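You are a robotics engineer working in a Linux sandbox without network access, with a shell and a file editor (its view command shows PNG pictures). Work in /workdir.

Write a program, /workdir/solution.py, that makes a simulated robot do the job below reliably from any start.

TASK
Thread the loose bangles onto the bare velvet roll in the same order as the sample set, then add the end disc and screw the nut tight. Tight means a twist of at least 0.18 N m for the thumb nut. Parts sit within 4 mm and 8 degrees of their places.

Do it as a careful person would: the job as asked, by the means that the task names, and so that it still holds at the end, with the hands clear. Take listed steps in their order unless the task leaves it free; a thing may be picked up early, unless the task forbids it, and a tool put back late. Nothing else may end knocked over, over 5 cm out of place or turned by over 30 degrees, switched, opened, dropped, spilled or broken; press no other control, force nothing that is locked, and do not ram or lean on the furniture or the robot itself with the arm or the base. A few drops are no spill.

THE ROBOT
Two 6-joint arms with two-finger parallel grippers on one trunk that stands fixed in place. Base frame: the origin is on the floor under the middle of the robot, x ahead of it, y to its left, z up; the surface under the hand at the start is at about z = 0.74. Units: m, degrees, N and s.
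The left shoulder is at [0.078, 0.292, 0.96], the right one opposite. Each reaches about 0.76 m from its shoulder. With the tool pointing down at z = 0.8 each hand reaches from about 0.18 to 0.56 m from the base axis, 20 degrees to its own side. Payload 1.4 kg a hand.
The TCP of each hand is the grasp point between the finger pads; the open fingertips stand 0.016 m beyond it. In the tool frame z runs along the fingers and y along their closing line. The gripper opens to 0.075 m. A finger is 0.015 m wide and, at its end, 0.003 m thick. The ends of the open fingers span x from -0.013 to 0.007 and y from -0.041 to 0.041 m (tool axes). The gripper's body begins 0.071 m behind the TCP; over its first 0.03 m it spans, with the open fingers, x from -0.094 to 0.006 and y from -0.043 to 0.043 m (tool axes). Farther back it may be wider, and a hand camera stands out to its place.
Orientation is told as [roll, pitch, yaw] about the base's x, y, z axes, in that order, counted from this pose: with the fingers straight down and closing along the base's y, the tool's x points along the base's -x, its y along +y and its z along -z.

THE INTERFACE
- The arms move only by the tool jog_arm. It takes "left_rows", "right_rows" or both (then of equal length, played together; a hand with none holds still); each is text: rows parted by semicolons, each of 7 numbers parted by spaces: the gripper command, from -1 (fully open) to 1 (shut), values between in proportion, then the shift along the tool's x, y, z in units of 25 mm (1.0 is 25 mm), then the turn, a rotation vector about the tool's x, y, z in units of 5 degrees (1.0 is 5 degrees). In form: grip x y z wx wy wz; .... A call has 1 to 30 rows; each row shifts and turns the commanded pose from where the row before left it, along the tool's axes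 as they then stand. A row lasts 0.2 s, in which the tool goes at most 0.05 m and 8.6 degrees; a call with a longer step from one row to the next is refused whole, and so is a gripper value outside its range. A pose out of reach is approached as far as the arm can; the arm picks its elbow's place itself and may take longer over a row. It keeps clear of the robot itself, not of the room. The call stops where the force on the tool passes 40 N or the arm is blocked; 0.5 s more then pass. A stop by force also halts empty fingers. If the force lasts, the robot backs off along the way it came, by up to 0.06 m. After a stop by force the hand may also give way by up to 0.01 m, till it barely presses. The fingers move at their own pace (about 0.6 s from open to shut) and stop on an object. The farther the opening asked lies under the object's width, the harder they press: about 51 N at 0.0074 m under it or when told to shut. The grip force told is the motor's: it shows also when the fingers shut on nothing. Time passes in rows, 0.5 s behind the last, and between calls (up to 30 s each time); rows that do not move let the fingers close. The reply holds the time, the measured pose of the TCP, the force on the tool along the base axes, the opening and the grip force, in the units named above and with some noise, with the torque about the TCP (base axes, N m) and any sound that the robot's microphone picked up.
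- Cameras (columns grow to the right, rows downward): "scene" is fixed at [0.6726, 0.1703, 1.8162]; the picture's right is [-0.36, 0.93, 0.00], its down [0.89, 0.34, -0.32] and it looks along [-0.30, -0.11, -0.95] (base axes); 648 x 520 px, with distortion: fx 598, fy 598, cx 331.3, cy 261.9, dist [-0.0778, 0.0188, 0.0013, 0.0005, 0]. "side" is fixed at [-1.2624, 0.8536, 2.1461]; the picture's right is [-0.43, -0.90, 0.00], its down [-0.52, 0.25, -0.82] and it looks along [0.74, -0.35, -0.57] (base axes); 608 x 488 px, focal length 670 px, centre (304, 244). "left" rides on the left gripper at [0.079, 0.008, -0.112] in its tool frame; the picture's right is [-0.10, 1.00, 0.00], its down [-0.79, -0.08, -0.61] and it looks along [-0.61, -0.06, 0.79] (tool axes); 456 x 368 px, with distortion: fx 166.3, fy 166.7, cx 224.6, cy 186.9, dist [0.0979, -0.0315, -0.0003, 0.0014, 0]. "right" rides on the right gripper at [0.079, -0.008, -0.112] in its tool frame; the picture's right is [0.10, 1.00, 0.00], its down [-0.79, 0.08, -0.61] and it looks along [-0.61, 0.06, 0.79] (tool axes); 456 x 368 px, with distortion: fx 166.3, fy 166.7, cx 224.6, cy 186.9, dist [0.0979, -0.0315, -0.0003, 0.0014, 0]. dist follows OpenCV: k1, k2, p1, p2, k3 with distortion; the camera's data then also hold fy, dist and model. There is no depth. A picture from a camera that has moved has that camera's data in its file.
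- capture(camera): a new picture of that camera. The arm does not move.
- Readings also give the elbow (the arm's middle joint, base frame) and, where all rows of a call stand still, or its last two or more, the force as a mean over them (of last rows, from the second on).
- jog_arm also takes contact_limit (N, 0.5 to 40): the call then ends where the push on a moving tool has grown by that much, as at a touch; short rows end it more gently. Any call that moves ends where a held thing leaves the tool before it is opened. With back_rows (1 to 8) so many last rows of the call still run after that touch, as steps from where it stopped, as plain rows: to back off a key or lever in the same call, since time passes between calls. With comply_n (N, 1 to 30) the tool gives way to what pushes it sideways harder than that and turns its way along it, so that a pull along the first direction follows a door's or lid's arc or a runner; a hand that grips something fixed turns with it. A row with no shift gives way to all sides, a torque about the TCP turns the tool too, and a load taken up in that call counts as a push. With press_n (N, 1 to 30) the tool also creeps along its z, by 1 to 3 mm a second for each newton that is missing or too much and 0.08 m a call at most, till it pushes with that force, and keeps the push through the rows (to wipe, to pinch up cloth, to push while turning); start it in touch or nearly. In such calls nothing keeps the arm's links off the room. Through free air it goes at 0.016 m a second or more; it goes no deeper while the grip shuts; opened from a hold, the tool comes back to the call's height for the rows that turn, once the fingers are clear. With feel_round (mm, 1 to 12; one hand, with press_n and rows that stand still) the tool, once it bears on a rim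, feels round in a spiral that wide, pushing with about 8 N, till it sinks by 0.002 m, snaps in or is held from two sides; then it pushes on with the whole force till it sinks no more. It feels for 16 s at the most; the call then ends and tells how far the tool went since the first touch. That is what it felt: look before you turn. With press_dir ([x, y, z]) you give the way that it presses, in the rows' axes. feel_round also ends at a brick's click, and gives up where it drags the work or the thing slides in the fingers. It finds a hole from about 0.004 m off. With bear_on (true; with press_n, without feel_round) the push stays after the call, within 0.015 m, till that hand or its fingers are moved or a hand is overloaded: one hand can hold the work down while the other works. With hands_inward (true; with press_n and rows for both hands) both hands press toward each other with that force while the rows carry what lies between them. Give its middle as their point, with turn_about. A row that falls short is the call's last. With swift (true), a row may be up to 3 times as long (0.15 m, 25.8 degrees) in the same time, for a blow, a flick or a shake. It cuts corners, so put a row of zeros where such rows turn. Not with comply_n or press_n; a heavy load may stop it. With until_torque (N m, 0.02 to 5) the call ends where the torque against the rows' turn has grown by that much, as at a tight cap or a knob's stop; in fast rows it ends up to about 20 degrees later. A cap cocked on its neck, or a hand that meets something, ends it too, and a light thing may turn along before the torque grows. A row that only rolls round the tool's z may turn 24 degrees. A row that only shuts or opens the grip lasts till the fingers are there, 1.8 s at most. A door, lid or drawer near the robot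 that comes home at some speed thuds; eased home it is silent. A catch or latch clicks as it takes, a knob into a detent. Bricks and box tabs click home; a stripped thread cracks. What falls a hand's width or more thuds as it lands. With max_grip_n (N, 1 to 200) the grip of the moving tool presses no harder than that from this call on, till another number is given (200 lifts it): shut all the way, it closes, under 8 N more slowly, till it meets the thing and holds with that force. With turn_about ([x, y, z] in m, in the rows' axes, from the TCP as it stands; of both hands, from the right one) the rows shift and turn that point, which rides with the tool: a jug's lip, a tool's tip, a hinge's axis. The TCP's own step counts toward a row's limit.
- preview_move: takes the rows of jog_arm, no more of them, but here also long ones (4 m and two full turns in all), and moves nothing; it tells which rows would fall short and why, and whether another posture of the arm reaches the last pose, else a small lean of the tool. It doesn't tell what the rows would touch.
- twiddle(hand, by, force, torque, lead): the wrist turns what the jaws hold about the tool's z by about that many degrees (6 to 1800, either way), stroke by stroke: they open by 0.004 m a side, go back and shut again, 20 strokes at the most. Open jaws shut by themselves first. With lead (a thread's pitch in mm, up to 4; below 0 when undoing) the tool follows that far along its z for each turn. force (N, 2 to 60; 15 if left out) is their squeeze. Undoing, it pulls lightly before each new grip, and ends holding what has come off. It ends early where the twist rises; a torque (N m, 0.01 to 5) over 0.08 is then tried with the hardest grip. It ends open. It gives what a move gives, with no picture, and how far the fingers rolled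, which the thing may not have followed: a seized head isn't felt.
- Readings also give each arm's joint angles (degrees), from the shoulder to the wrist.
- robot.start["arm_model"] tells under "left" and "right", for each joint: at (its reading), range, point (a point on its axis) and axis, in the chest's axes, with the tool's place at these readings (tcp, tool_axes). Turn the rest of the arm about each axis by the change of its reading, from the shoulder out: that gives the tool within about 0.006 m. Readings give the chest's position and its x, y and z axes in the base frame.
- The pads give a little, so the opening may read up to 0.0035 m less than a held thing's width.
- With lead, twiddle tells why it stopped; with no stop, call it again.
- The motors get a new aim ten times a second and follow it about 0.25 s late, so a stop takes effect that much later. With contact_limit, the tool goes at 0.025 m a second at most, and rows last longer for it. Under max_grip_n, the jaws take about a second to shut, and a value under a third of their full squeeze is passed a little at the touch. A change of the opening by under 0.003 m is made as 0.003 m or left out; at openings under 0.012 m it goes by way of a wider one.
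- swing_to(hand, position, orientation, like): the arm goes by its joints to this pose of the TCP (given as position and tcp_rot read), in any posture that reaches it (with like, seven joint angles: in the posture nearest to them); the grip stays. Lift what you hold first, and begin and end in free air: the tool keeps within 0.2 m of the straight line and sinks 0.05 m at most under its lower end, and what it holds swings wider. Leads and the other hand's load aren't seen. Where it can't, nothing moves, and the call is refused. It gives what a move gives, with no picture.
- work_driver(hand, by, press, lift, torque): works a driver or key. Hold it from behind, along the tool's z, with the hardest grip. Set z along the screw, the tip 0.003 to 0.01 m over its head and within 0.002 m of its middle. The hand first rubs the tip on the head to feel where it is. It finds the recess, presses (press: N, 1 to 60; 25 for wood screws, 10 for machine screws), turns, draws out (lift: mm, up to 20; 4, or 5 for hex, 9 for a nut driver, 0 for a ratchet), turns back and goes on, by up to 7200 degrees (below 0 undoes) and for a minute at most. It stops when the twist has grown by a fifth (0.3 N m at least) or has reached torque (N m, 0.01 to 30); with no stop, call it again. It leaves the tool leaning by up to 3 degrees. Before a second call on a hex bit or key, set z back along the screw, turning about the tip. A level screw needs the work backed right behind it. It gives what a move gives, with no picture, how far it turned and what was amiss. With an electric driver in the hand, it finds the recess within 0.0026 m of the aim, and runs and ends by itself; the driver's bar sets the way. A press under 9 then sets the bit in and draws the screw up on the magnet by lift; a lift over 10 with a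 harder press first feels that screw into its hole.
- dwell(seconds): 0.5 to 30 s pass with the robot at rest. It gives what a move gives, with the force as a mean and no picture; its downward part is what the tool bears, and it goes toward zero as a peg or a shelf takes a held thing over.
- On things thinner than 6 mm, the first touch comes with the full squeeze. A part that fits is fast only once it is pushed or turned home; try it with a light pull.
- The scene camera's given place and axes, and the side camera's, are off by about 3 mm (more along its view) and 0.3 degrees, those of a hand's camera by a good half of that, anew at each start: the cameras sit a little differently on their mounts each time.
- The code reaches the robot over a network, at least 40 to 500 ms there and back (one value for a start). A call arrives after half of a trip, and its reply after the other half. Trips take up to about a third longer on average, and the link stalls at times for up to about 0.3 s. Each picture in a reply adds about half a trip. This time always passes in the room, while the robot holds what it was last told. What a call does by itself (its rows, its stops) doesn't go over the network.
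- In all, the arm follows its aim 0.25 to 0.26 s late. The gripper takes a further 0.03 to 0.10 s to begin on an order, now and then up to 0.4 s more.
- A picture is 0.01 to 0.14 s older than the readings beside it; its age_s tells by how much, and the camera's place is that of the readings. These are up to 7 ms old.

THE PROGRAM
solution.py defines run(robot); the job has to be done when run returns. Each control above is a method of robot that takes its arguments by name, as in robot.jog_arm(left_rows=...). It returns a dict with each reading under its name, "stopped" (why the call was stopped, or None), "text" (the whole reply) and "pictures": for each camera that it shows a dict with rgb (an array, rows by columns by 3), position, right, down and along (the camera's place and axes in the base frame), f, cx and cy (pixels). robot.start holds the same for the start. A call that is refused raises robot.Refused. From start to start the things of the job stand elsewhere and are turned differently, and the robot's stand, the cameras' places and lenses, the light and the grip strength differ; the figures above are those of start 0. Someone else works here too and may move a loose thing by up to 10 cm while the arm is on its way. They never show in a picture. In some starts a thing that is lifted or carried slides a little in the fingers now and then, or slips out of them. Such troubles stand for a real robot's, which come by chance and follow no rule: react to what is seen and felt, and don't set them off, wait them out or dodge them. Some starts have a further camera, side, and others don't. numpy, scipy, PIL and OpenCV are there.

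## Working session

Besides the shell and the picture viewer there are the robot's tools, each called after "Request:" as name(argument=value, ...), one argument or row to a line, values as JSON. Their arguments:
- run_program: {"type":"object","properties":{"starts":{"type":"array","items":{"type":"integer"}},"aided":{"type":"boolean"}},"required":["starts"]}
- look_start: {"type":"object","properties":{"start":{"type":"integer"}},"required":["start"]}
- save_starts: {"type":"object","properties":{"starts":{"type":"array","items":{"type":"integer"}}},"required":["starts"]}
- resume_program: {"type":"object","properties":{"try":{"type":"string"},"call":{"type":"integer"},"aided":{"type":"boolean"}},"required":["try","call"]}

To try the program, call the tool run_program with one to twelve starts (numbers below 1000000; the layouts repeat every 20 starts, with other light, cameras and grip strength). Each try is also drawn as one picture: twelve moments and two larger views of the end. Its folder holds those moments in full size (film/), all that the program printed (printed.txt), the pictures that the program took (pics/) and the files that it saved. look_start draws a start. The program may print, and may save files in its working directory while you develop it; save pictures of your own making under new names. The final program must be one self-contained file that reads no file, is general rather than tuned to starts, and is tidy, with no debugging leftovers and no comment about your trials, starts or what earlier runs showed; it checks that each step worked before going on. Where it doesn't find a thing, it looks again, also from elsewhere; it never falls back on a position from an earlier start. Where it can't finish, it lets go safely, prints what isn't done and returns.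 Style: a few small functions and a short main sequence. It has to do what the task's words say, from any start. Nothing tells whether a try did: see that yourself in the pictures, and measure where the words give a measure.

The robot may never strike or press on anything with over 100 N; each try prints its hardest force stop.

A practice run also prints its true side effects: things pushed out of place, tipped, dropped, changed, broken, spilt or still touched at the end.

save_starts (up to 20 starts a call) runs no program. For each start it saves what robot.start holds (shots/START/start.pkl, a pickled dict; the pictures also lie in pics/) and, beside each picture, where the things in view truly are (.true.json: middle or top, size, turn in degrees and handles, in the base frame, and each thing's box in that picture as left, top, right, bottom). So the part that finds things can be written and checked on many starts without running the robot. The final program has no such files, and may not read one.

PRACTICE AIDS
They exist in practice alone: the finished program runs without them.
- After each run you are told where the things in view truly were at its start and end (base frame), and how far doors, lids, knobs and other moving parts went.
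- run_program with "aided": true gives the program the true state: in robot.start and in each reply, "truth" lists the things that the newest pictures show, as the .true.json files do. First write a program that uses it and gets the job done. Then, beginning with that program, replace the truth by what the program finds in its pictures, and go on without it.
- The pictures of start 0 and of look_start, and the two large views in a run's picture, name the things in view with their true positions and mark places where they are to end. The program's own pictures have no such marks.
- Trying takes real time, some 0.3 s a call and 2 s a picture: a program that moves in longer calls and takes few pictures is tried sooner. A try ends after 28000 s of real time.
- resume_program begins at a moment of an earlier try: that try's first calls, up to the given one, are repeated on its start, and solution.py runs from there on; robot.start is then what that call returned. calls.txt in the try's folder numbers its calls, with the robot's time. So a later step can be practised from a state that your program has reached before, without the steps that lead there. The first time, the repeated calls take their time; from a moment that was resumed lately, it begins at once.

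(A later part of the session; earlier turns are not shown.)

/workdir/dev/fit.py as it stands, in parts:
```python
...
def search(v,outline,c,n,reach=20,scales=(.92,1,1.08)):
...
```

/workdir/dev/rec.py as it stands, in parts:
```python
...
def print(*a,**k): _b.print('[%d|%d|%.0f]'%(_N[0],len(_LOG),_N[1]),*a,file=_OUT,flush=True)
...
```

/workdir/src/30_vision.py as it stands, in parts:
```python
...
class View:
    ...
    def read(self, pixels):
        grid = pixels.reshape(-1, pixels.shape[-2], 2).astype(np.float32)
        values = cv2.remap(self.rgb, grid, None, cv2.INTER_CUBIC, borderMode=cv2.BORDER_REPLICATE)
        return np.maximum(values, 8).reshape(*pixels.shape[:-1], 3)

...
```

```bash
cd /workdir; cat dev/r.sh; cat dev/dbg.py; cat dev/modes.py
```

```text
#!/bin/bash
# r.sh RUNDIR [from] [max]: ring summary
grep -v -e ' low ' -e ' track ' -e 'grip miss' -e ' watch ' -e 'left the tool' -e ' inspect ' -e ' held ' -e '=====' -e heard -e '^  ' -e '^$' /workdir/runs/$1/out.txt | sed -e 's/^\[[0-9]*|/[/' -e 's/; trying again//' | cut -c1-${4:-130} | tail -n +${2:-1} | head -${3:-50}


# ======== DEV ONLY: debugging hook ========
_EXTRA=[]; _G={}; _AIDED=False
def _mm(v): return '(%s)'%' '.join('%+.1f'%x for x in np.asarray(v)*1000)
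def _true(name,near):
    T=[t for e in _LOG[-2:][::-1] for t in (e['truth'] or []) if name in t['name']]
    return min(T,key=lambda t:round(np.linalg.norm(np.array(t['centre'])-near)/.2)) if name=='bare' and T else min(T,key=lambda t:np.linalg.norm(np.array(t['centre'])-near)) if T else None
def _tr(name,near):
    t=_true(name,near); return '' if t is None else 'T%s tilt %d'%(_mm(near-t['centre']),t['tilt'])
def _note(v):
    e=v.entry; e.setdefault('state',v.state); e['stack']=v.arm.world.stack; e['stands']={k:t.place for k,t in v.arm.world.stands.items()}; return e['note']
_look=Arm.look
def _look2(self):
    v=_look(self); v.entry=_LOG[-1]; v.state=self.world.state[:34].copy(); _note(v); return v
Arm.look=_look2
def _item(N,shape,c,ax): N.setdefault('items',[]).append((shape.corner*1000,shape.squeeze,c,ax))
def dbg(what,*a):
    if a and isinstance(a[0],View): v=a[0]; N=_note(v)
    if what=='read': N['read']=tuple(a[1]); _item(N,stand(*(v.arm.world.stack if a[1].kind=='roll' else FULL)),*a[1][1:3]); print('read',a[1].kind,'q%.2f'%a[1].quality,' '.join(a[2]))
    elif what in('inspect','track'):
        s,t=a[1:]; N[what]=s and tuple(s)
        if s: _item(N,SHAPES[s.kind],s.centre,s.axis)
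        print(what,v.entry['side'],t.kind,t.place.round(3),'tilt %.0f'%angle(t.axis,UP),*(['none'] if s is None else [s.kind,'q%.2f'%s.quality,'d',_mm(s.centre-t.place),'tilt %.0f'%angle(s.axis,UP)]),_tr(t.kind,t.place),_G.pop('miss',''))
    elif what=='grip':
        arm,t=a; p,R=arm.true(arm.q); print('grip miss',_mm(p-holding(t.kind,t.place,t.axis,R)))
    elif what=='settle': arm,miss=a; _G['n']=_G.get('n',0)*('miss' in _G)+1; _G['miss']='m%d'%_G['n']+_mm(turn(UP,-arm.q[0]).dot(-miss))
    elif what=='held':
        s,arm=a[1:]; p,R=v.tool; N['held']=tuple(s); _item(N,held_part(arm)[0],s.centre,s.axis)
        N['msg']='q%.2f in%s L%.1f/%.0f g%.1f'%(s.quality,_mm(R.T@(s.centre-p)),np.degrees(np.arcsin(-R[:,0]@s.axis)),np.degrees(np.arcsin(R[:,1]@s.axis)),v.gap*1000)
        if apart(s.centre,v.arm.world.stands['roll'].place)>.03 or s.quality<.35: print('held',s.kind,N['msg'],_tr(s.kind,s.centre))
    elif what=='lower':
        own,miss,m1,v2,other,part,arm=a[1:]; _item(N,stand(),*own[1:3]); sh,beside,ax=held_part(arm); q=0
        if v2: beside,q=part.centre,part.quality; N2=_note(v2); _item(N2,stand(),*other[1:3]); _item(N2,sh,beside,ax)
        else: other=own
        y=unit(v.tool[1][:,1]*[1,1,0]); F=np.array([np.cross(y,UP),y,UP]); k=arm.held.kind; t=_true(k,beside); r=_true('bare',own.centre); extra=''; N['miss']=miss
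        if t and r: N['true']=np.array(t['centre'])-r['centre']+(.09-ROLL_TOP)*UP; extra='TRUE%s %d/%d'%(_mm(F@N['true']),t['tilt'],r['tilt'])
        print('  low',_mm(F@miss),extra,'own%+.1f'%((F@m1)[0]*1000),'q%.2f/%.2f/%.2f'%(own.quality,other.quality,q),N['msg'],_G.pop('miss',''))
    elif what=='stand':
        s,t=a[1:]; N['stand']=tuple(s); r=_true('bare' if s.kind=='roll' else 'sample',s.centre)
        if s.quality<.5 or apart(s.centre,t.place)>.008: print('stand',v.entry['side'],s.kind,'q%.2f'%s.quality,_mm(s.centre-t.place),r and r['centre'])
    elif what=='map': print('map',' '.join(sorted('%s(%.2f,%.2f)'%(t.kind,*t.place[:2]) for t in a[0].things)))
    elif what=='sunk':
        arm,d=a; k=arm.held.kind; s=''
        if _AIDED:
            v=(arm if arm.other.parked else arm.other).look(); t=_true(k,held_part(arm)[1]); r=_true('bare',UP); y=unit(arm.true(arm.q)[1][:,1]*[1,1,0]); F=np.array([np.cross(y,UP),y,UP])
            if t and r: s='TRUE%s %d/%d'%(_mm(F@(np.array(t['centre'])-r['centre']+.09*UP)),t['tilt'],r['tilt'])
        print('sunk',k,'%.1f'%(d*1000),s,'g%.1f'%(arm.reply['finger_gap']*1000))
    elif what=='caught':
        roll,c,k,vote=a[1:]; _item(N,stand(*v.arm.world.stack),*roll[1:3]); _item(N,SHAPES[k],c.centre,c.axis); N['check']=(tuple(roll),vote,tuple(c))
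        T=[t for t in v.entry['truth'] or [] if k in t['name'] and apart(np.array(t['centre']),roll.centre)<.03]
        print('check',k,'q%.2f gain %+.2f'%(roll.quality,vote),'caught z%.0f tilt %.0f q%.2f'%((c.centre-roll.centre)[2]*1000,angle(c.axis,UP),c.quality),[(round(t['centre'][2]*1000-751),t['tilt']) for t in T])
    elif what=='spread':
        arm,roll=a; p,R=arm.true(arm.q); tip=p+R@[.003,0,.016]-roll.centre-ROLL_TOP*roll.axis; y=unit(R[:,1]*[1,1,0]); s=''
        if _AIDED and arm.gap in(.014,.026,.047):
            v=arm.look(); T=[t for t in v.entry['truth'] if 'bangle' in t['name'] and 'bare' not in t['name'] and 'sample' not in t['name'] and apart(np.array(t['centre']),roll.centre)<.03 and t['centre'][2]>.885]; s=''.join('T%d/%d'%(t['centre'][2]*1000-751,t['tilt']) for t in T)
        _G.setdefault('sp',[]).append('%.0f:%+.0f,%+.0f,%.0f%s'%(arm.reply['finger_gap']*1000,tip@np.cross(y,UP)*1000,tip@y*1000,(tip[2]+ROLL_TOP)*1000,s))
        if arm.gap==.047: r=_true('bare',roll.centre); print('spread',*_G.pop('sp'),r and (r['centre'][:2],r['tilt']))
    elif what=='cap':
        roll,s=a[1:]; _item(N,stand(*v.arm.world.stack),*roll[1:3]); _item(N,SHAPES[s.kind],s.centre,s.axis); t=_true(s.kind,s.centre); print('cap',s.kind,'q%.2f/%.2f'%(roll.quality,s.quality),_mm(s.centre-roll.centre),'tilt %.0f'%angle(s.axis,roll.axis),t and (t['centre'],t['tilt']))
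    elif what=='stroke':
        roll,nut=a[1:]; _item(N,stand(*v.arm.world.stack),*roll[1:3]); t=_true('nut',nut); r=_true('bare',nut); _G['s']='stroke q%.2f'%roll.quality+(' z%.3f %4.0f roll %s %4.0f/%d'%(t['centre'][2],t['yaw'],r['centre'][:2],r['yaw'],r['tilt']) if t and r else '')
    elif what=='twist':
        arm,p,R,idle=a; here,tool=arm.true(arm.q); _G.setdefault('tw',[]).append((arm.reply['torque'][2],*((here+tool@GRIP-p-R@GRIP)*1000),*np.subtract(arm.reply['force'],idle)))
    elif what=='nut':
        W=np.array(_G.pop('tw')); _EXTRA.append(W); print(_G.pop('s','dry'),'tw',' '.join('%3.0f'%x for x in W[:,0]*100),'| off %+.1f %+.1f %+.1f max %.1f f %+.1f %+.1f %.0f max %.1f'%(*W[:,1:4].mean(0),np.hypot(*W[:,1:3].T).max(),*W[:,4:].mean(0),np.hypot(*W[:,4:6].T).max()),'rise %.2f'%a[1] if a[1:] else '')
    elif what=='tight':
        s=a[0]; print('tight after %.1f turns'%s.turns())
        if _AIDED: s.places(); print(_G.pop('s'))
        if globals().get('SPIN'): free=s.free; s.free=[[9]*12]*5; s.turn(); s.free=free; s.places(); print(_G.pop('s'))
    elif what!='pic': print(what,*(np.round(x,3) if isinstance(x,(float,np.ndarray)) else x for x in a))

# ======== DEV ONLY: test modes by start number ========
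import os as _os
_START=int(_os.getcwd().split('start')[-1]) if 'start' in _os.getcwd() else 0
SHIFT=np.zeros(3)
_LIMIT=(1500,3000) if _START//100==3 else (2600,4500); SPIN=_START//100==3 and _START%2==0
if _START//100==3: read_sample=lambda arms:()
if _START//100==6:
    _centre=centre_over; _rng=np.random.default_rng(_START); _done=set()
    def centre_over(arm,yaw,height,within):
        global SHIFT
        n=len(arm.world.stack); s=np.zeros(3)
        if arm.held.kind in BANGLES:
            if n not in _done: s=turn(UP,_rng.uniform(0,360))@X*[0,0,0,2.2,2.5,4][_rng.integers(6)]/1000
            _done.add(n); print('cond',arm.held.kind,n,_mm(s))
        SHIFT=turn(UP,yaw)@s
        return _centre(arm,yaw,height,within)
```

```bash
cd /workdir; for d in runs/030_start6*; do echo "== $d"; grep -E "=====|cond|sunk|check|nudge|trying|Not fin" $d/out.txt | cut -c1-130 | head -60; done | head -330
```

```text
== runs/030_start601
[61|18|176] ===== gold
[74|21|218] the gold part is not where it was; trying again
[87|23|265] a pose is out of reach; trying again
[112|29|341] the gold part is not where it was; trying again
[126|31|388] the left arm stopped: it would meet the robot or leave its reach; trying again
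[147|34|462] the gold part is not where it was; trying again
[267|63|820] cond gold 0 (+1.1 -2.2 +0.0)
[285|70|856] sunk gold 0.0 TRUE(+0.3 -2.2 +161.0) 1/0 g56.6
[288|71|862] check gold q0.68 gain -0.55 caught z144 tilt 16 q0.67 [(146, 17)]
[288|71|862] nudge 17.984 left 174.814 12.0 15.753
[320|77|933] check gold q0.67 gain -0.49 caught z145 tilt 14 q0.68 [(146, 16)]
[320|77|933] nudge 17.96 left 179.316 12.0 13.947
[358|83|1025] check gold q0.67 gain -0.49 caught z145 tilt 13 q0.63 [(146, 15)]
[358|83|1025] nudge 17.641 right 0.792 24.0 13.156
[390|89|1091] check gold q0.68 gain -0.49 caught z145 tilt 14 q0.65 [(146, 16)]
[390|89|1091] nudge 17.76 left 175.893 12.0 14.315
[423|95|1171] check gold q0.68 gain -0.49 caught z145 tilt 13 q0.66 [(146, 14)]
[440|99|1211] cond gold 0 (+0.0 +0.0 +0.0)
[524|119|1391] the gold part cannot be centred over the roll; trying again
[543|120|1451] check gold q0.70 gain -0.49 caught z148 tilt 47 q0.21 []
[545|121|1454] check gold q0.72 gain -0.52 caught z148 tilt 49 q0.27 []
[547|122|1456] check gold q0.73 gain -0.53 caught z148 tilt 48 q0.29 []
[566|127|1505] cond gold 0 (+0.0 +0.0 +0.0)
[587|134|1549] sunk gold 0.0 TRUE(+0.0 +0.0 +162.0) 1/0 g56.8
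[590|135|1555] check gold q0.75 gain +0.41 caught z149 tilt 42 q0.32 [(27, 0)]
[590|135|1555] ===== teal
[609|140|1601] cond teal 1 (-0.0 -0.0 +0.0)
[633|149|1649] sunk teal 0.0 TRUE(+0.0 +0.0 +162.0) 1/0 g58.1
[636|150|1655] check teal q0.72 gain +0.29 caught z151 tilt 46 q0.28 [(38, 0)]
[636|150|1655] ===== pearl
[655|155|1698] cond pearl 2 (+0.0 -0.0 +0.0)
[672|162|1731] sunk pearl 0.0 TRUE(-0.8 -0.6 +161.0) 2/0 g56.8
[675|163|1737] check pearl q0.72 gain +0.40 caught z149 tilt 41 q0.30 [(49, 0)]
[675|163|1737] ===== blue
[694|168|1780] cond blue 3 (-3.2 -2.4 +0.0)
[713|175|1820] sunk blue 0.0 TRUE(-3.3 -2.3 +163.0) 1/0 g58.1
[716|176|1826] check blue q0.66 gain -0.31 caught z146 tilt 32 q0.63 [(149, 33)]
[716|176|1826] nudge 17.72 right 0.902 20.0 31.526
[747|182|1895] check blue q0.65 gain -0.23 caught z146 tilt 17 q0.71 [(148, 20)]
[747|182|1895] nudge 17.83 left 178.65 12.0 16.932
[781|188|1978] check blue q0.64 gain -0.23 caught z146 tilt 17 q0.70 [(148, 19)]
[781|188|1978] nudge 17.967 left 177.154 12.0 16.593
[814|194|2055] check blue q0.63 gain +0.33 caught z148 tilt 45 q0.22 [(60, 0)]
[814|194|2055] ===== green
[832|199|2099] cond green 4 (-1.9 -1.2 +0.0)
[853|206|2143] sunk green 0.0 TRUE(-2.4 -1.7 +162.0) 1/0 g58.1
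[856|207|2149] check green q0.67 gain -0.40 caught z145 tilt 22 q0.73 [(147, 25)]
[856|207|2149] nudge 17.713 right 2.235 20.0 21.833
[886|213|2216] check green q0.65 gain -0.30 caught z146 tilt 23 q0.72 [(147, 23)]
[886|213|2216] nudge 17.776 left 177.524 12.0 22.901
[920|219|2297] check green q0.65 gain -0.30 caught z145 tilt 14 q0.71 [(147, 16)]
[920|219|2297] nudge 17.914 right 1.529 20.0 14.484
[947|225|2348] check green q0.65 gain -0.28 caught z145 tilt 15 q0.70 [(146, 17)]
[947|225|2348] nudge 17.794 right 6.206 20.0 14.539
[978|231|2410] check green q0.65 gain -0.30 caught z145 tilt 15 q0.72 [(146, 17)]
[996|235|2450] cond green 4 (+0.0 +0.0 +0.0)
[1004|236|2471] the green part is not in the fingers; trying again
[1023|237|2530] check green q0.66 gain +0.30 caught z147 tilt 45 q0.22 [(71, 0)]
[1023|237|2530] ===== ruby
[1043|242|2587] the ruby part is not where it was; trying again
== runs/030_start604
[67|18|199] ===== gold
[85|22|247] the hand does not get to the gold part; trying again
[111|27|304] cond gold 0 (+0.0 +0.0 +0.0)
[131|34|342] sunk gold 0.0 TRUE(-1.4 +0.2 +162.0) 1/0 g57.6
[134|35|348] check gold q0.65 gain -0.51 caught z146 tilt 17 q0.72 [(147, 18)]
[134|35|348] nudge 17.825 right 0.723 16.0 17.206
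[169|41|432] check gold q0.77 gain -0.53 caught z144 tilt 16 q0.74 [(146, 18)]
[169|41|432] nudge 17.815 right 0.743 16.0 16.438
[204|47|515] check gold q0.76 gain -0.53 caught z145 tilt 16 q0.74 [(146, 18)]
[204|47|515] nudge 17.858 right 4.707 16.0 16.03
[240|53|601] check gold q0.76 gain -0.54 caught z144 tilt 16 q0.75 [(146, 18)]
[240|53|601] nudge 17.901 right 5.464 16.0 15.549
[272|59|676] check gold q0.77 gain -0.53 caught z144 tilt 16 q0.77 [(146, 18)]
[286|63|698] cond gold 0 (+0.0 +0.0 +0.0)
[295|64|718] the gold part is not in the fingers; trying again
[311|65|763] check gold q0.49 gain -0.26 caught z150 tilt 33 q0.26 [(152, 13)]
[315|66|772] check gold q0.63 gain -0.46 caught z149 tilt 15 q0.58 [(152, 13)]
[315|66|772] nudge 17.755 left 1.964 8.0 14.954
[343|72|825] check gold q0.50 gain -0.39 caught z150 tilt 13 q0.49 [(151, 13)]
[345|73|828] check gold q0.54 gain -0.42 caught z148 tilt 14 q0.46 [(151, 13)]
[351|74|849] check gold q0.61 gain -0.49 caught z145 tilt 16 q0.59 [(151, 13)]
[351|74|849] nudge 17.947 right 0.209 16.0 16.242
[368|77|895] check gold q0.45 gain -0.30 caught z150 tilt 18 q0.38 [(151, 13)]
[370|78|898] check gold q0.54 gain -0.36 caught z148 tilt 12 q0.46 [(151, 13)]
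[376|79|918] check gold q0.62 gain -0.48 caught z145 tilt 9 q0.60 [(151, 13)]
[376|79|918] nudge 17.691 left 1.965 8.0 9.432
[394|82|966] check gold q0.44 gain -0.20 caught z148 tilt 24 q0.27 [(151, 13)]
[398|83|974] check gold q0.63 gain -0.46 caught z145 tilt 11 q0.62 [(151, 13)]
[398|83|974] nudge 17.801 left 176.475 8.0 10.569
[427|89|1027] check gold q0.66 gain -0.49 caught z146 tilt 12 q0.68 [(151, 13)]
[441|93|1049] cond gold 0 (+0.0 +0.0 +0.0)
[451|95|1068] the gold part has turned in the fingers; trying again
[469|96|1124] check gold q0.68 gain -0.50 caught z147 tilt 49 q0.22 []
[477|98|1147] check gold q0.64 gain -0.39 caught z149 tilt 51 q0.24 []
[481|99|1155] check gold q0.50 gain -0.66 caught z150 tilt 36 q0.27 []
[509|105|1234] cond gold 0 (+0.0 +0.0 +0.0)
[534|116|1278] sunk gold 0.0 TRUE(+5.9 -3.2 +163.0) 2/6 g57.8
[537|117|1283] check gold q0.66 gain -0.55 caught z144 tilt 29 q0.69 [(153, 30)]
[537|117|1283] nudge 17.748 right 177.18 20.0 28.57
[552|120|1320] check gold q0.41 gain -0.48 caught z150 tilt 40 q0.27 [(153, 30)]
[556|121|1328] check gold q0.64 gain -0.51 caught z143 tilt 27 q0.65 [(153, 30)]
[556|121|1328] nudge 17.917 right 177.093 16.0 27.315
[567|123|1353] check gold q0.65 gain -0.48 caught z145 tilt 29 q0.66 [(153, 30)]
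[567|123|1353] nudge 17.743 left 176.596 8.0 28.535
[602|129|1435] check gold q0.45 gain +0.45 caught z153 tilt 40 q0.24 [(32, 6)]
[602|129|1435] ===== teal
[623|134|1482] cond teal 1 (+0.0 +0.0 +0.0)
[642|141|1517] sunk teal 0.0 TRUE(+6.7 -2.6 +162.0) 3/6 g56.8
[645|142|1522] check teal q0.67 gain +0.31 caught z151 tilt 36 q0.35 [(43, 6)]
[645|142|1522] ===== pearl
[664|147|1563] cond pearl 2 (+0.0 +2.2 +0.0)
[730|167|1687] the pearl part cannot be centred over the roll; trying again
[749|168|1743] check pearl q0.58 gain -0.09 caught z146 tilt 46 q0.21 []
[751|169|1746] check pearl q0.44 gain -0.06 caught z149 tilt 52 q0.21 []
[757|170|1766] check pearl q0.60 gain -0.12 caught z148 tilt 45 q0.27 []
[774|175|1799] cond pearl 2 (+0.0 +0.0 +0.0)
[793|182|1835] sunk pearl 0.0 TRUE(+6.6 -3.8 +162.0) 1/6 g58.4
[796|183|1840] check pearl q0.68 gain +0.43 caught z149 tilt 43 q0.36 [(54, 6)]
[796|183|1840] ===== blue
[817|188|1885] cond blue 3 (-1.4 +3.8 +0.0)
== runs/030_start607
[61|18|173] ===== gold
[79|23|212] cond gold 0 (-1.5 -2.0 +0.0)
[88|24|236] the gold part is not in the fingers; trying again
[104|25|281] check gold q0.72 gain -0.42 caught z144 tilt 33 q0.23 []
[108|26|288] check gold q0.71 gain -0.42 caught z147 tilt 49 q0.25 []
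[112|27|297] check gold q0.70 gain -0.40 caught z148 tilt 46 q0.28 []
[135|33|359] cond gold 0 (+0.0 +0.0 +0.0)
[162|42|414] sunk gold 0.0 TRUE(+0.0 +0.0 +162.0) 1/0 g58.2
[165|43|420] check gold q0.61 gain +0.51 caught z153 tilt 59 q0.47 [(27, 0)]
[165|43|420] ===== teal
[183|48|463] cond teal 1 (+2.2 -0.2 +0.0)
[212|57|522] sunk teal 0.0 TRUE(+1.9 -0.6 +163.0) 2/0 g58.1
[215|58|528] check teal q0.62 gain -0.39 caught z152 tilt 48 q0.53 [(149, 29)]
[215|58|528] nudge 17.373 right 170.464 20.0 48.198
[249|64|599] check teal q0.67 gain -0.21 caught z148 tilt 27 q0.73 [(148, 27)]
[249|64|599] nudge 16.897 right 16.653 24.0 27.429
[282|70|667] check teal q0.68 gain -0.23 caught z148 tilt 27 q0.74 [(148, 27)]
[282|70|667] nudge 17.635 right 176.806 16.0 26.535
[312|76|725] check teal q0.67 gain -0.23 caught z148 tilt 27 q0.74 [(148, 27)]
[312|76|725] nudge 17.316 right 175.312 24.0 26.527
[344|82|789] check teal q0.67 gain -0.23 caught z148 tilt 28 q0.72 [(148, 28)]
[359|86|819] cond teal 1 (+0.0 +0.0 +0.0)
[368|87|844] the teal part is not in the fingers; trying again
[384|88|890] check teal q0.65 gain -0.22 caught z149 tilt 44 q0.72 [(149, 46)]
[384|88|890] nudge 17.03 right 14.103 24.0 44.443
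[414|94|949] check teal q0.65 gain -0.24 caught z149 tilt 44 q0.72 [(149, 47)]
[414|94|949] nudge 17.518 right 1.212 20.0 44.419
[442|100|1004] check teal q0.66 gain -0.23 caught z149 tilt 43 q0.70 [(148, 47)]
[442|100|1004] nudge 17.213 right 170.372 24.0 43.304
[470|106|1060] check teal q0.66 gain -0.23 caught z149 tilt 44 q0.69 [(148, 46)]
[470|106|1060] nudge 17.283 right 5.607 24.0 44.065
[498|112|1114] check teal q0.66 gain -0.24 caught z149 tilt 44 q0.72 [(148, 46)]
[541|121|1206] cond teal 1 (+0.0 +0.0 +0.0)
[558|128|1237] sunk teal 0.0 TRUE(+0.0 +0.0 +163.0) 2/0 g58.1
[561|129|1243] check teal q0.62 gain +0.42 caught z152 tilt 51 q0.47 [(38, 0)]
[561|129|1243] ===== pearl
[579|134|1283] cond pearl 2 (+2.5 +0.2 +0.0)
[597|141|1317] sunk pearl 0.0 TRUE(+4.4 +0.7 +159.0) 1/0 g56.8
[600|142|1323] check pearl q0.64 gain -0.40 caught z152 tilt 43 q0.73 [(149, 37)]
[600|142|1323] nudge 17.268 right 5.578 24.0 42.673
[634|148|1395] check pearl q0.70 gain -0.16 caught z148 tilt 34 q0.63 [(148, 31)]
[634|148|1395] nudge 17.426 right 7.884 20.0 34.314
[664|154|1454] check pearl q0.69 gain -0.18 caught z148 tilt 30 q0.67 [(148, 28)]
[664|154|1454] nudge 17.317 right 175.702 24.0 30.092
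[693|160|1511] check pearl q0.69 gain -0.18 caught z148 tilt 28 q0.70 [(148, 27)]
[693|160|1511] nudge 16.782 right 160.677 24.0 28.198
[721|166|1566] check pearl q0.69 gain -0.19 caught z147 tilt 28 q0.70 [(147, 27)]
[735|170|1594] cond pearl 2 (+0.0 +0.0 +0.0)
[745|172|1617] the pearl part has turned in the fingers; trying again
[761|173|1660] check pearl q0.72 gain -0.17 caught z148 tilt 37 q0.67 [(148, 33)]
[761|173|1660] nudge 17.519 right 1.062 20.0 36.596
[790|179|1716] check pearl q0.71 gain -0.16 caught z148 tilt 36 q0.68 [(148, 34)]
[790|179|1716] nudge 17.724 right 1.4 16.0 35.638
[821|185|1776] check pearl q0.70 gain -0.21 caught z148 tilt 30 q0.65 [(148, 28)]
[821|185|1776] nudge 17.041 right 12.132 28.0 30.245
[850|191|1834] check pearl q0.70 gain -0.20 caught z149 tilt 30 q0.65 [(148, 28)]
[850|191|1834] nudge 17.519 right 1.029 20.0 29.668
[883|197|1900] check pearl q0.69 gain -0.18 caught z148 tilt 32 q0.65 [(148, 29)]
[928|207|1999] cond pearl 2 (+0.0 +0.0 +0.0)
[954|216|2049] sunk pearl 0.0 TRUE(+0.0 +0.0 +163.0) 2/0 g58.2
== runs/030_start608
[61|18|163] ===== gold
[87|23|224] cond gold 0 (-0.0 -0.0 +0.0)
[115|32|277] sunk gold 0.0 TRUE(+0.0 +0.0 +163.0) 2/0 g58.4
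[118|33|282] check gold q0.74 gain +0.40 caught z149 tilt 53 q0.28 [(27, 0)]
[118|33|282] ===== teal
[137|38|321] cond teal 1 (+0.2 +2.5 +0.0)
[154|45|350] sunk teal 0.0 TRUE(+0.0 +3.2 +163.0) 1/0 g56.8
[157|46|355] check teal q0.70 gain -0.49 caught z150 tilt 25 q0.84 [(149, 26)]
[157|46|355] nudge 18.019 left 4.448 8.0 25.499
[189|52|421] check teal q0.69 gain +0.25 caught z150 tilt 47 q0.23 [(38, 0)]
[189|52|421] ===== pearl
[209|57|464] cond pearl 2 (-2.2 +1.2 +0.0)
[227|64|497] sunk pearl 0.0 TRUE(-2.5 +1.3 +161.0) 2/0 g57.2
[230|65|502] check pearl q0.67 gain -0.30 caught z146 tilt 23 q0.72 [(148, 24)]
[230|65|502] nudge 17.72 left 2.666 8.0 23.175
[264|71|574] check pearl q0.67 gain -0.08 caught z147 tilt 25 q0.69 [(148, 23)]
[264|71|574] nudge 17.622 right 1.709 28.0 25.464
[297|77|635] check pearl q0.64 gain -0.09 caught z147 tilt 23 q0.67 [(147, 22)]
[297|77|635] nudge 17.697 left 4.736 8.0 22.778
[330|83|711] check pearl q0.66 gain -0.08 caught z148 tilt 23 q0.66 [(147, 22)]
[330|83|711] nudge 17.68 right 2.717 28.0 23.266
[360|89|764] check pearl q0.66 gain -0.08 caught z148 tilt 23 q0.67 [(147, 22)]
[376|93|799] cond pearl 2 (+0.0 +0.0 +0.0)
[385|94|820] the pearl part is not in the fingers; trying again
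[404|95|877] check pearl q0.58 gain -0.05 caught z152 tilt 50 q0.60 [(147, 49)]
[404|95|877] nudge 17.677 right 179.574 28.0 50.038
[436|101|934] check pearl q0.67 gain -0.15 caught z149 tilt 47 q0.67 [(147, 47)]
[436|101|934] nudge 17.684 right 177.703 28.0 47.5
[465|107|984] check pearl q0.63 gain -0.13 caught z148 tilt 38 q0.68 [(149, 38)]
[465|107|984] nudge 17.924 left 179.258 8.0 37.538
[499|113|1060] check pearl q0.67 gain -0.15 caught z149 tilt 38 q0.71 [(148, 36)]
[499|113|1060] nudge 17.798 left 179.794 8.0 37.506
[532|119|1134] check pearl q0.66 gain -0.12 caught z149 tilt 36 q0.72 [(148, 35)]
[537|120|1147] the pearl part is not where it was; trying again
[543|121|1159] check pearl q0.67 gain -0.15 caught z149 tilt 37 q0.71 [(148, 35)]
[543|121|1159] nudge 17.798 left 179.736 8.0 36.652
[579|127|1241] check pearl q0.66 gain -0.14 caught z150 tilt 30 q0.71 [(148, 28)]
[579|127|1241] nudge 17.676 right 178.928 28.0 30.471
[609|133|1294] check pearl q0.65 gain -0.14 caught z150 tilt 31 q0.71 [(148, 29)]
[609|133|1294] nudge 17.913 left 177.294 8.0 31.365
[642|139|1367] check pearl q0.65 gain -0.13 caught z150 tilt 31 q0.72 [(148, 29)]
[642|139|1367] nudge 17.789 left 177.616 8.0 30.983
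[675|145|1441] check pearl q0.65 gain -0.14 caught z147 tilt 29 q0.71 [(148, 29)]
[693|149|1478] cond pearl 2 (+0.0 +0.0 +0.0)
[715|158|1517] sunk pearl 0.0 TRUE(+1.0 +0.3 +163.0) 3/0 g58.4
[718|159|1522] check pearl q0.69 gain +0.56 caught z149 tilt 38 q0.27 [(49, 0)]
[718|159|1522] ===== blue
[740|164|1569] cond blue 3 (+2.1 -3.4 +0.0)
[760|171|1604] sunk blue 0.0 TRUE(+1.9 -2.6 +163.0) 1/0 g57.2
[763|172|1609] check blue q0.63 gain -0.42 caught z146 tilt 24 q0.63 [(149, 22)]
[763|172|1609] nudge 17.856 left 178.156 8.0 23.947
[797|178|1681] check blue q0.64 gain -0.34 caught z146 tilt 16 q0.67 [(148, 17)]
[797|178|1681] nudge 17.756 left 174.769 8.0 16.204
[830|184|1755] check blue q0.63 gain -0.35 caught z146 tilt 15 q0.66 [(148, 17)]
[830|184|1755] nudge 18.003 left 174.446 8.0 15.425
[862|190|1826] check blue q0.66 gain +0.36 caught z148 tilt 49 q0.25 [(60, 0)]
[862|190|1826] ===== green
[886|195|1880] cond green 4 (+2.4 +0.8 +0.0)
[903|202|1913] sunk green 0.0 TRUE(+1.9 +0.6 +161.0) 1/0 g57.2
[906|203|1918] check green q0.69 gain -0.40 caught z146 tilt 17 q0.70 [(147, 16)]
== runs/030_start613
[62|18|166] ===== gold
[81|23|211] cond gold 0 (+2.0 -3.5 +0.0)
[99|30|241] sunk gold 0.0 TRUE(+2.9 -2.9 +162.0) 1/0 g56.6
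[102|31|245] check gold q0.71 gain -0.52 caught z146 tilt 26 q0.74 [(147, 23)]
[102|31|245] nudge 17.89 right 177.578 8.0 25.658
[135|37|310] check gold q0.74 gain -0.50 caught z147 tilt 22 q0.65 [(147, 20)]
[135|37|310] nudge 17.695 right 177.356 8.0 21.766
[168|43|382] check gold q0.72 gain -0.51 caught z146 tilt 20 q0.65 [(146, 18)]
[168|43|382] nudge 18.024 right 175.6 8.0 20.082
[201|49|453] check gold q0.72 gain -0.51 caught z146 tilt 20 q0.62 [(146, 18)]
[201|49|453] nudge 17.962 right 179.619 8.0 20.317
[234|55|524] check gold q0.72 gain -0.50 caught z146 tilt 19 q0.63 [(146, 17)]
[251|59|565] cond gold 0 (+0.0 +0.0 +0.0)
[259|60|584] the gold part is not in the fingers; trying again
[278|61|639] check gold q0.72 gain -0.50 caught z148 tilt 44 q0.64 [(148, 48)]
[278|61|639] nudge 17.73 right 2.202 8.0 44.446
[312|67|715] check gold q0.70 gain -0.51 caught z146 tilt 39 q0.62 [(148, 47)]
[312|67|715] nudge 17.911 right 3.315 8.0 38.624
[345|73|788] check gold q0.69 gain -0.51 caught z147 tilt 44 q0.66 [(148, 46)]
[345|73|788] nudge 17.662 left 4.182 28.0 43.526
[377|79|841] check gold q0.71 gain -0.51 caught z145 tilt 16 q0.73 [(146, 19)]
[377|79|841] nudge 18.02 right 4.721 8.0 16.366
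[411|85|914] check gold q0.70 gain -0.51 caught z145 tilt 16 q0.72 [(146, 19)]
[439|89|979] the right arm stopped: stopped in row 16 (right hand): the force on the tool passed its limit at 40 N (the readings a
[448|90|1000] check gold q0.72 gain -0.51 caught z154 tilt 40 q0.40 []
[452|91|1007] check gold q0.68 gain -0.51 caught z152 tilt 44 q0.31 []
[458|92|1025] check gold q0.71 gain -0.52 caught z150 tilt 50 q0.31 []
[481|98|1085] cond gold 0 (+0.0 +0.0 +0.0)
[508|109|1129] sunk gold 0.0 TRUE(-3.1 +0.5 +165.0) 1/0 g58.5
[511|110|1133] check gold q0.71 gain -0.54 caught z147 tilt 34 q0.63 [(148, 34)]
[511|110|1133] nudge 17.687 left 173.837 28.0 34.146
[542|116|1186] check gold q0.68 gain -0.53 caught z146 tilt 18 q0.63 [(146, 19)]
[542|116|1186] nudge 17.67 left 176.495 28.0 17.779
[570|122|1229] check gold q0.69 gain -0.53 caught z146 tilt 18 q0.65 [(146, 19)]
[570|122|1229] nudge 17.644 right 1.287 8.0 18.348
[604|128|1299] check gold q0.69 gain -0.53 caught z146 tilt 17 q0.64 [(146, 19)]
[604|128|1299] nudge 17.671 left 177.487 28.0 16.889
[631|134|1340] check gold q0.68 gain -0.51 caught z146 tilt 18 q0.65 [(146, 19)]
[647|138|1373] cond gold 0 (+0.0 +0.0 +0.0)
[655|139|1391] the gold part is not in the fingers; trying again
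[674|140|1448] check gold q0.65 gain -0.53 caught z148 tilt 48 q0.61 [(148, 48)]
[674|140|1448] nudge 17.743 left 178.958 28.0 47.623
[701|146|1488] check gold q0.64 gain -0.53 caught z147 tilt 48 q0.65 [(148, 48)]
[701|146|1488] nudge 17.659 right 176.632 8.0 47.8
[735|152|1562] check gold q0.66 gain -0.51 caught z148 tilt 46 q0.64 [(147, 46)]
[735|152|1562] nudge 17.656 left 175.987 28.0 45.578
[763|158|1605] check gold q0.63 gain -0.52 caught z149 tilt 41 q0.76 [(149, 41)]
[763|158|1605] nudge 17.86 right 173.26 8.0 40.603
[795|164|1672] check gold q0.67 gain -0.53 caught z146 tilt 16 q0.61 [(146, 15)]
[811|168|1704] cond gold 0 (+0.0 +0.0 +0.0)
[819|169|1722] the roll does not show; trying again
[838|170|1778] check gold q0.70 gain -0.52 caught z144 tilt 40 q0.26 []
[842|171|1785] check gold q0.71 gain -0.48 caught z150 tilt 47 q0.23 []
[844|172|1787] check gold q0.65 gain -0.45 caught z148 tilt 49 q0.25 []
[867|178|1847] cond gold 0 (+0.0 +0.0 +0.0)
[890|187|1883] sunk gold 0.0 TRUE(-1.3 -0.4 +163.0) 2/0 g58.1
[893|188|1887] check gold q0.69 gain +0.44 caught z149 tilt 39 q0.33 [(27, 0)]
[893|188|1887] ===== teal
[912|193|1927] cond teal 1 (+0.1 -2.5 +0.0)
[930|200|1958] sunk teal 0.0 TRUE(-0.0 -2.2 +162.0) 1/0 g58.1
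== runs/030_start614
[62|18|183] ===== gold
[80|23|229] cond gold 0 (+0.0 +0.0 +0.0)
[136|42|338] sunk gold 0.0 TRUE(+0.6 +0.8 +165.0) 2/0 g57.0
[139|43|344] check gold q0.75 gain +0.45 caught z150 tilt 35 q0.32 [(27, 0)]
[139|43|344] ===== teal
[158|48|387] cond teal 1 (-0.0 -0.0 +0.0)
[178|55|429] sunk teal 0.0 TRUE(+0.0 +0.0 +164.0) 2/0 g58.2
[181|56|436] check teal q0.77 gain +0.19 caught z148 tilt 49 q0.32 [(38, 0)]
[181|56|436] ===== pearl
[200|61|483] cond pearl 2 (+0.0 -0.0 +0.0)
[226|70|535] sunk pearl 0.0 TRUE(+1.7 -1.1 +162.0) 4/0 g58.2
[229|71|541] check pearl q0.68 gain -0.31 caught z147 tilt 17 q0.75 [(146, 17)]
[229|71|541] nudge 17.659 right 179.016 8.0 17.458
[259|77|603] check pearl q0.71 gain -0.03 caught z146 tilt 18 q0.77 [(146, 17)]
[259|77|603] nudge 17.648 left 1.795 24.0 17.653
[294|83|690] check pearl q0.68 gain +0.47 caught z151 tilt 39 q0.25 [(49, 0)]
[294|83|690] ===== blue
[311|88|722] cond blue 3 (+0.0 +0.0 +0.0)
[331|95|762] sunk blue 0.0 TRUE(+0.0 +0.0 +163.0) 2/0 g57.2
[334|96|769] check blue q0.68 gain +0.32 caught z150 tilt 39 q0.36 [(60, 0)]
[334|96|769] ===== green
[353|101|813] cond green 4 (-0.0 -0.0 +0.0)
[371|108|851] sunk green 0.0 TRUE(+0.0 +0.0 +162.0) 2/0 g58.0
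[374|109|856] check green q0.65 gain +0.37 caught z149 tilt 38 q0.34 [(71, 0)]
```

```bash
cd /workdir; cat > dev/s2.py <<'E'
import re,glob,sys
rows=[]
for f in sorted(glob.glob('runs/%s*/out.txt'%sys.argv[1])):
    L=open(f).read().split('\n'); cond=None; sunk=None; lows=[]
    for l in L:
        if ' cond ' in l: cond=[float(x) for x in re.search(r'\((.*)\)',l).group(1).split()]; lows=[]; sunk=None
        elif '  low' in l: lows.append(l)
        elif ' sunk ' in l and 'disc' not in l and 'nut' not in l: sunk=l
        elif ' check ' in l and sunk:
            m=re.search(r'TRUE\((.*?)\) (\d+)/(\d+) g(.*)',sunk); k=sunk.split()[2]
            T=re.findall(r'\((\d+), (\d+)\)',l); top=max(T,key=lambda t:int(t[0])) if T else None
            est=re.search(r'low \((.*?)\)',lows[-1]).group(1)
            if cond is None or not any(cond): print(f[9:17],k.ljust(5),'n%d'%len(lows),'est',est,'TRUE',m and m.groups(),'->',top,'CAUGHT' if top and int(top[1])>9 else '')
            sunk=None
E
python3 dev/s2.py 030
```

```text
start601 gold  n3 est -0.2 +0.6 +0.2 TRUE ('+0.0 +0.0 +162.0', '1', '0', '56.8') -> ('27', '0') 
start601 teal  n4 est -0.2 +0.4 +0.9 TRUE ('+0.0 +0.0 +162.0', '1', '0', '58.1') -> ('38', '0') 
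start601 pearl n3 est -0.1 -0.2 -0.8 TRUE ('-0.8 -0.6 +161.0', '2', '0', '56.8') -> ('49', '0') 
start604 gold  n3 est +0.4 +0.2 -1.2 TRUE ('-1.4 +0.2 +162.0', '1', '0', '57.6') -> ('147', '18') CAUGHT
start604 gold  n5 est -0.1 +0.4 +0.2 TRUE ('+5.9 -3.2 +163.0', '2', '6', '57.8') -> ('153', '30') CAUGHT
start604 teal  n3 est -0.1 +0.6 +0.1 TRUE ('+6.7 -2.6 +162.0', '3', '6', '56.8') -> ('43', '6') 
start604 pearl n3 est -0.3 +0.4 -0.4 TRUE ('+6.6 -3.8 +162.0', '1', '6', '58.4') -> ('54', '6') 
start604 blue  n3 est -0.0 +0.1 +2.3 TRUE ('+6.6 -3.9 +164.0', '3', '6', '58.0') -> ('65', '6') 
start607 gold  n4 est -0.6 +0.1 -0.6 TRUE ('+0.0 +0.0 +162.0', '1', '0', '58.2') -> ('27', '0') 
start607 teal  n3 est -0.1 -0.0 +1.1 TRUE ('+0.0 +0.0 +163.0', '2', '0', '58.1') -> ('38', '0') 
start607 pearl n4 est +0.1 +0.6 +1.4 TRUE ('+0.0 +0.0 +163.0', '2', '0', '58.2') -> ('49', '0') 
start607 blue  n3 est -0.4 +0.6 +1.5 TRUE ('+0.0 +0.0 +163.0', '2', '0', '58.2') -> ('60', '0') 
start607 green n3 est -0.6 +0.3 +3.1 TRUE ('+0.0 +0.0 +164.0', '1', '0', '58.4') -> ('71', '0') 
start607 ruby  n4 est -0.5 -0.4 +6.6 TRUE ('-0.3 -1.0 +168.0', '2', '0', '56.6') -> ('87', '0') 
start608 gold  n4 est +0.2 -0.1 +1.0 TRUE ('+0.0 +0.0 +163.0', '2', '0', '58.4') -> ('27', '0') 
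start608 pearl n4 est -0.2 +0.2 +1.0 TRUE ('+1.0 +0.3 +163.0', '3', '0', '58.4') -> ('49', '0') 
start613 gold  n5 est +0.1 -0.1 +0.8 TRUE ('-3.1 +0.5 +165.0', '1', '0', '58.5') -> ('148', '34') CAUGHT
start613 gold  n4 est -0.3 -0.2 +0.8 TRUE ('-1.3 -0.4 +163.0', '2', '0', '58.1') -> ('27', '0') 
start613 pearl n9 est +0.7 -0.3 +0.5 TRUE ('-3.6 -0.4 +164.0', '2', '0', '58.1') -> ('148', '23') CAUGHT
start614 gold  n9 est +0.4 +0.6 +4.2 TRUE ('+0.6 +0.8 +165.0', '2', '0', '57.0') -> ('27', '0') 
start614 teal  n3 est +0.2 -0.3 +1.9 TRUE ('+0.0 +0.0 +164.0', '2', '0', '58.2') -> ('38', '0') 
start614 pearl n4 est +0.4 -0.6 +0.8 TRUE ('+1.7 -1.1 +162.0', '4', '0', '58.2') -> ('146', '17') CAUGHT
start614 blue  n3 est +0.3 +0.5 +2.2 TRUE ('+0.0 +0.0 +163.0', '2', '0', '57.2') -> ('60', '0') 
start614 green n3 est +0.7 -0.0 +0.5 TRUE ('+0.0 +0.0 +162.0', '2', '0', '58.0') -> ('71', '0') 
start614 ruby  n3 est +0.2 -0.1 +10.0 TRUE ('+0.0 +0.0 +171.0', '3', '0', '57.2') -> ('87', '0') 
start614 green n4 est +0.1 +0.1 -1.8 TRUE ('-1.4 -0.3 +161.0', '1', '0', '58.2') -> ('104', '0') 
start614 blue  n3 est +0.0 -0.2 +2.4 TRUE ('-0.6 -0.8 +164.0', '2', '0', '58.2') -> ('115', '0') 
start616 gold  n3 est -0.4 +0.4 -1.3 TRUE ('-0.8 +0.5 +161.0', '1', '0', '58.6') -> ('27', '0') 
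start616 teal  n3 est -0.1 +0.2 +3.4 TRUE ('+0.8 -0.6 +164.0', '2', '0', '58.2') -> ('38', '0') 
start616 pearl n3 est +0.2 -0.5 -0.7 TRUE ('-1.4 +0.1 +162.0', '4', '0', '58.4') -> ('146', '18') CAUGHT
```

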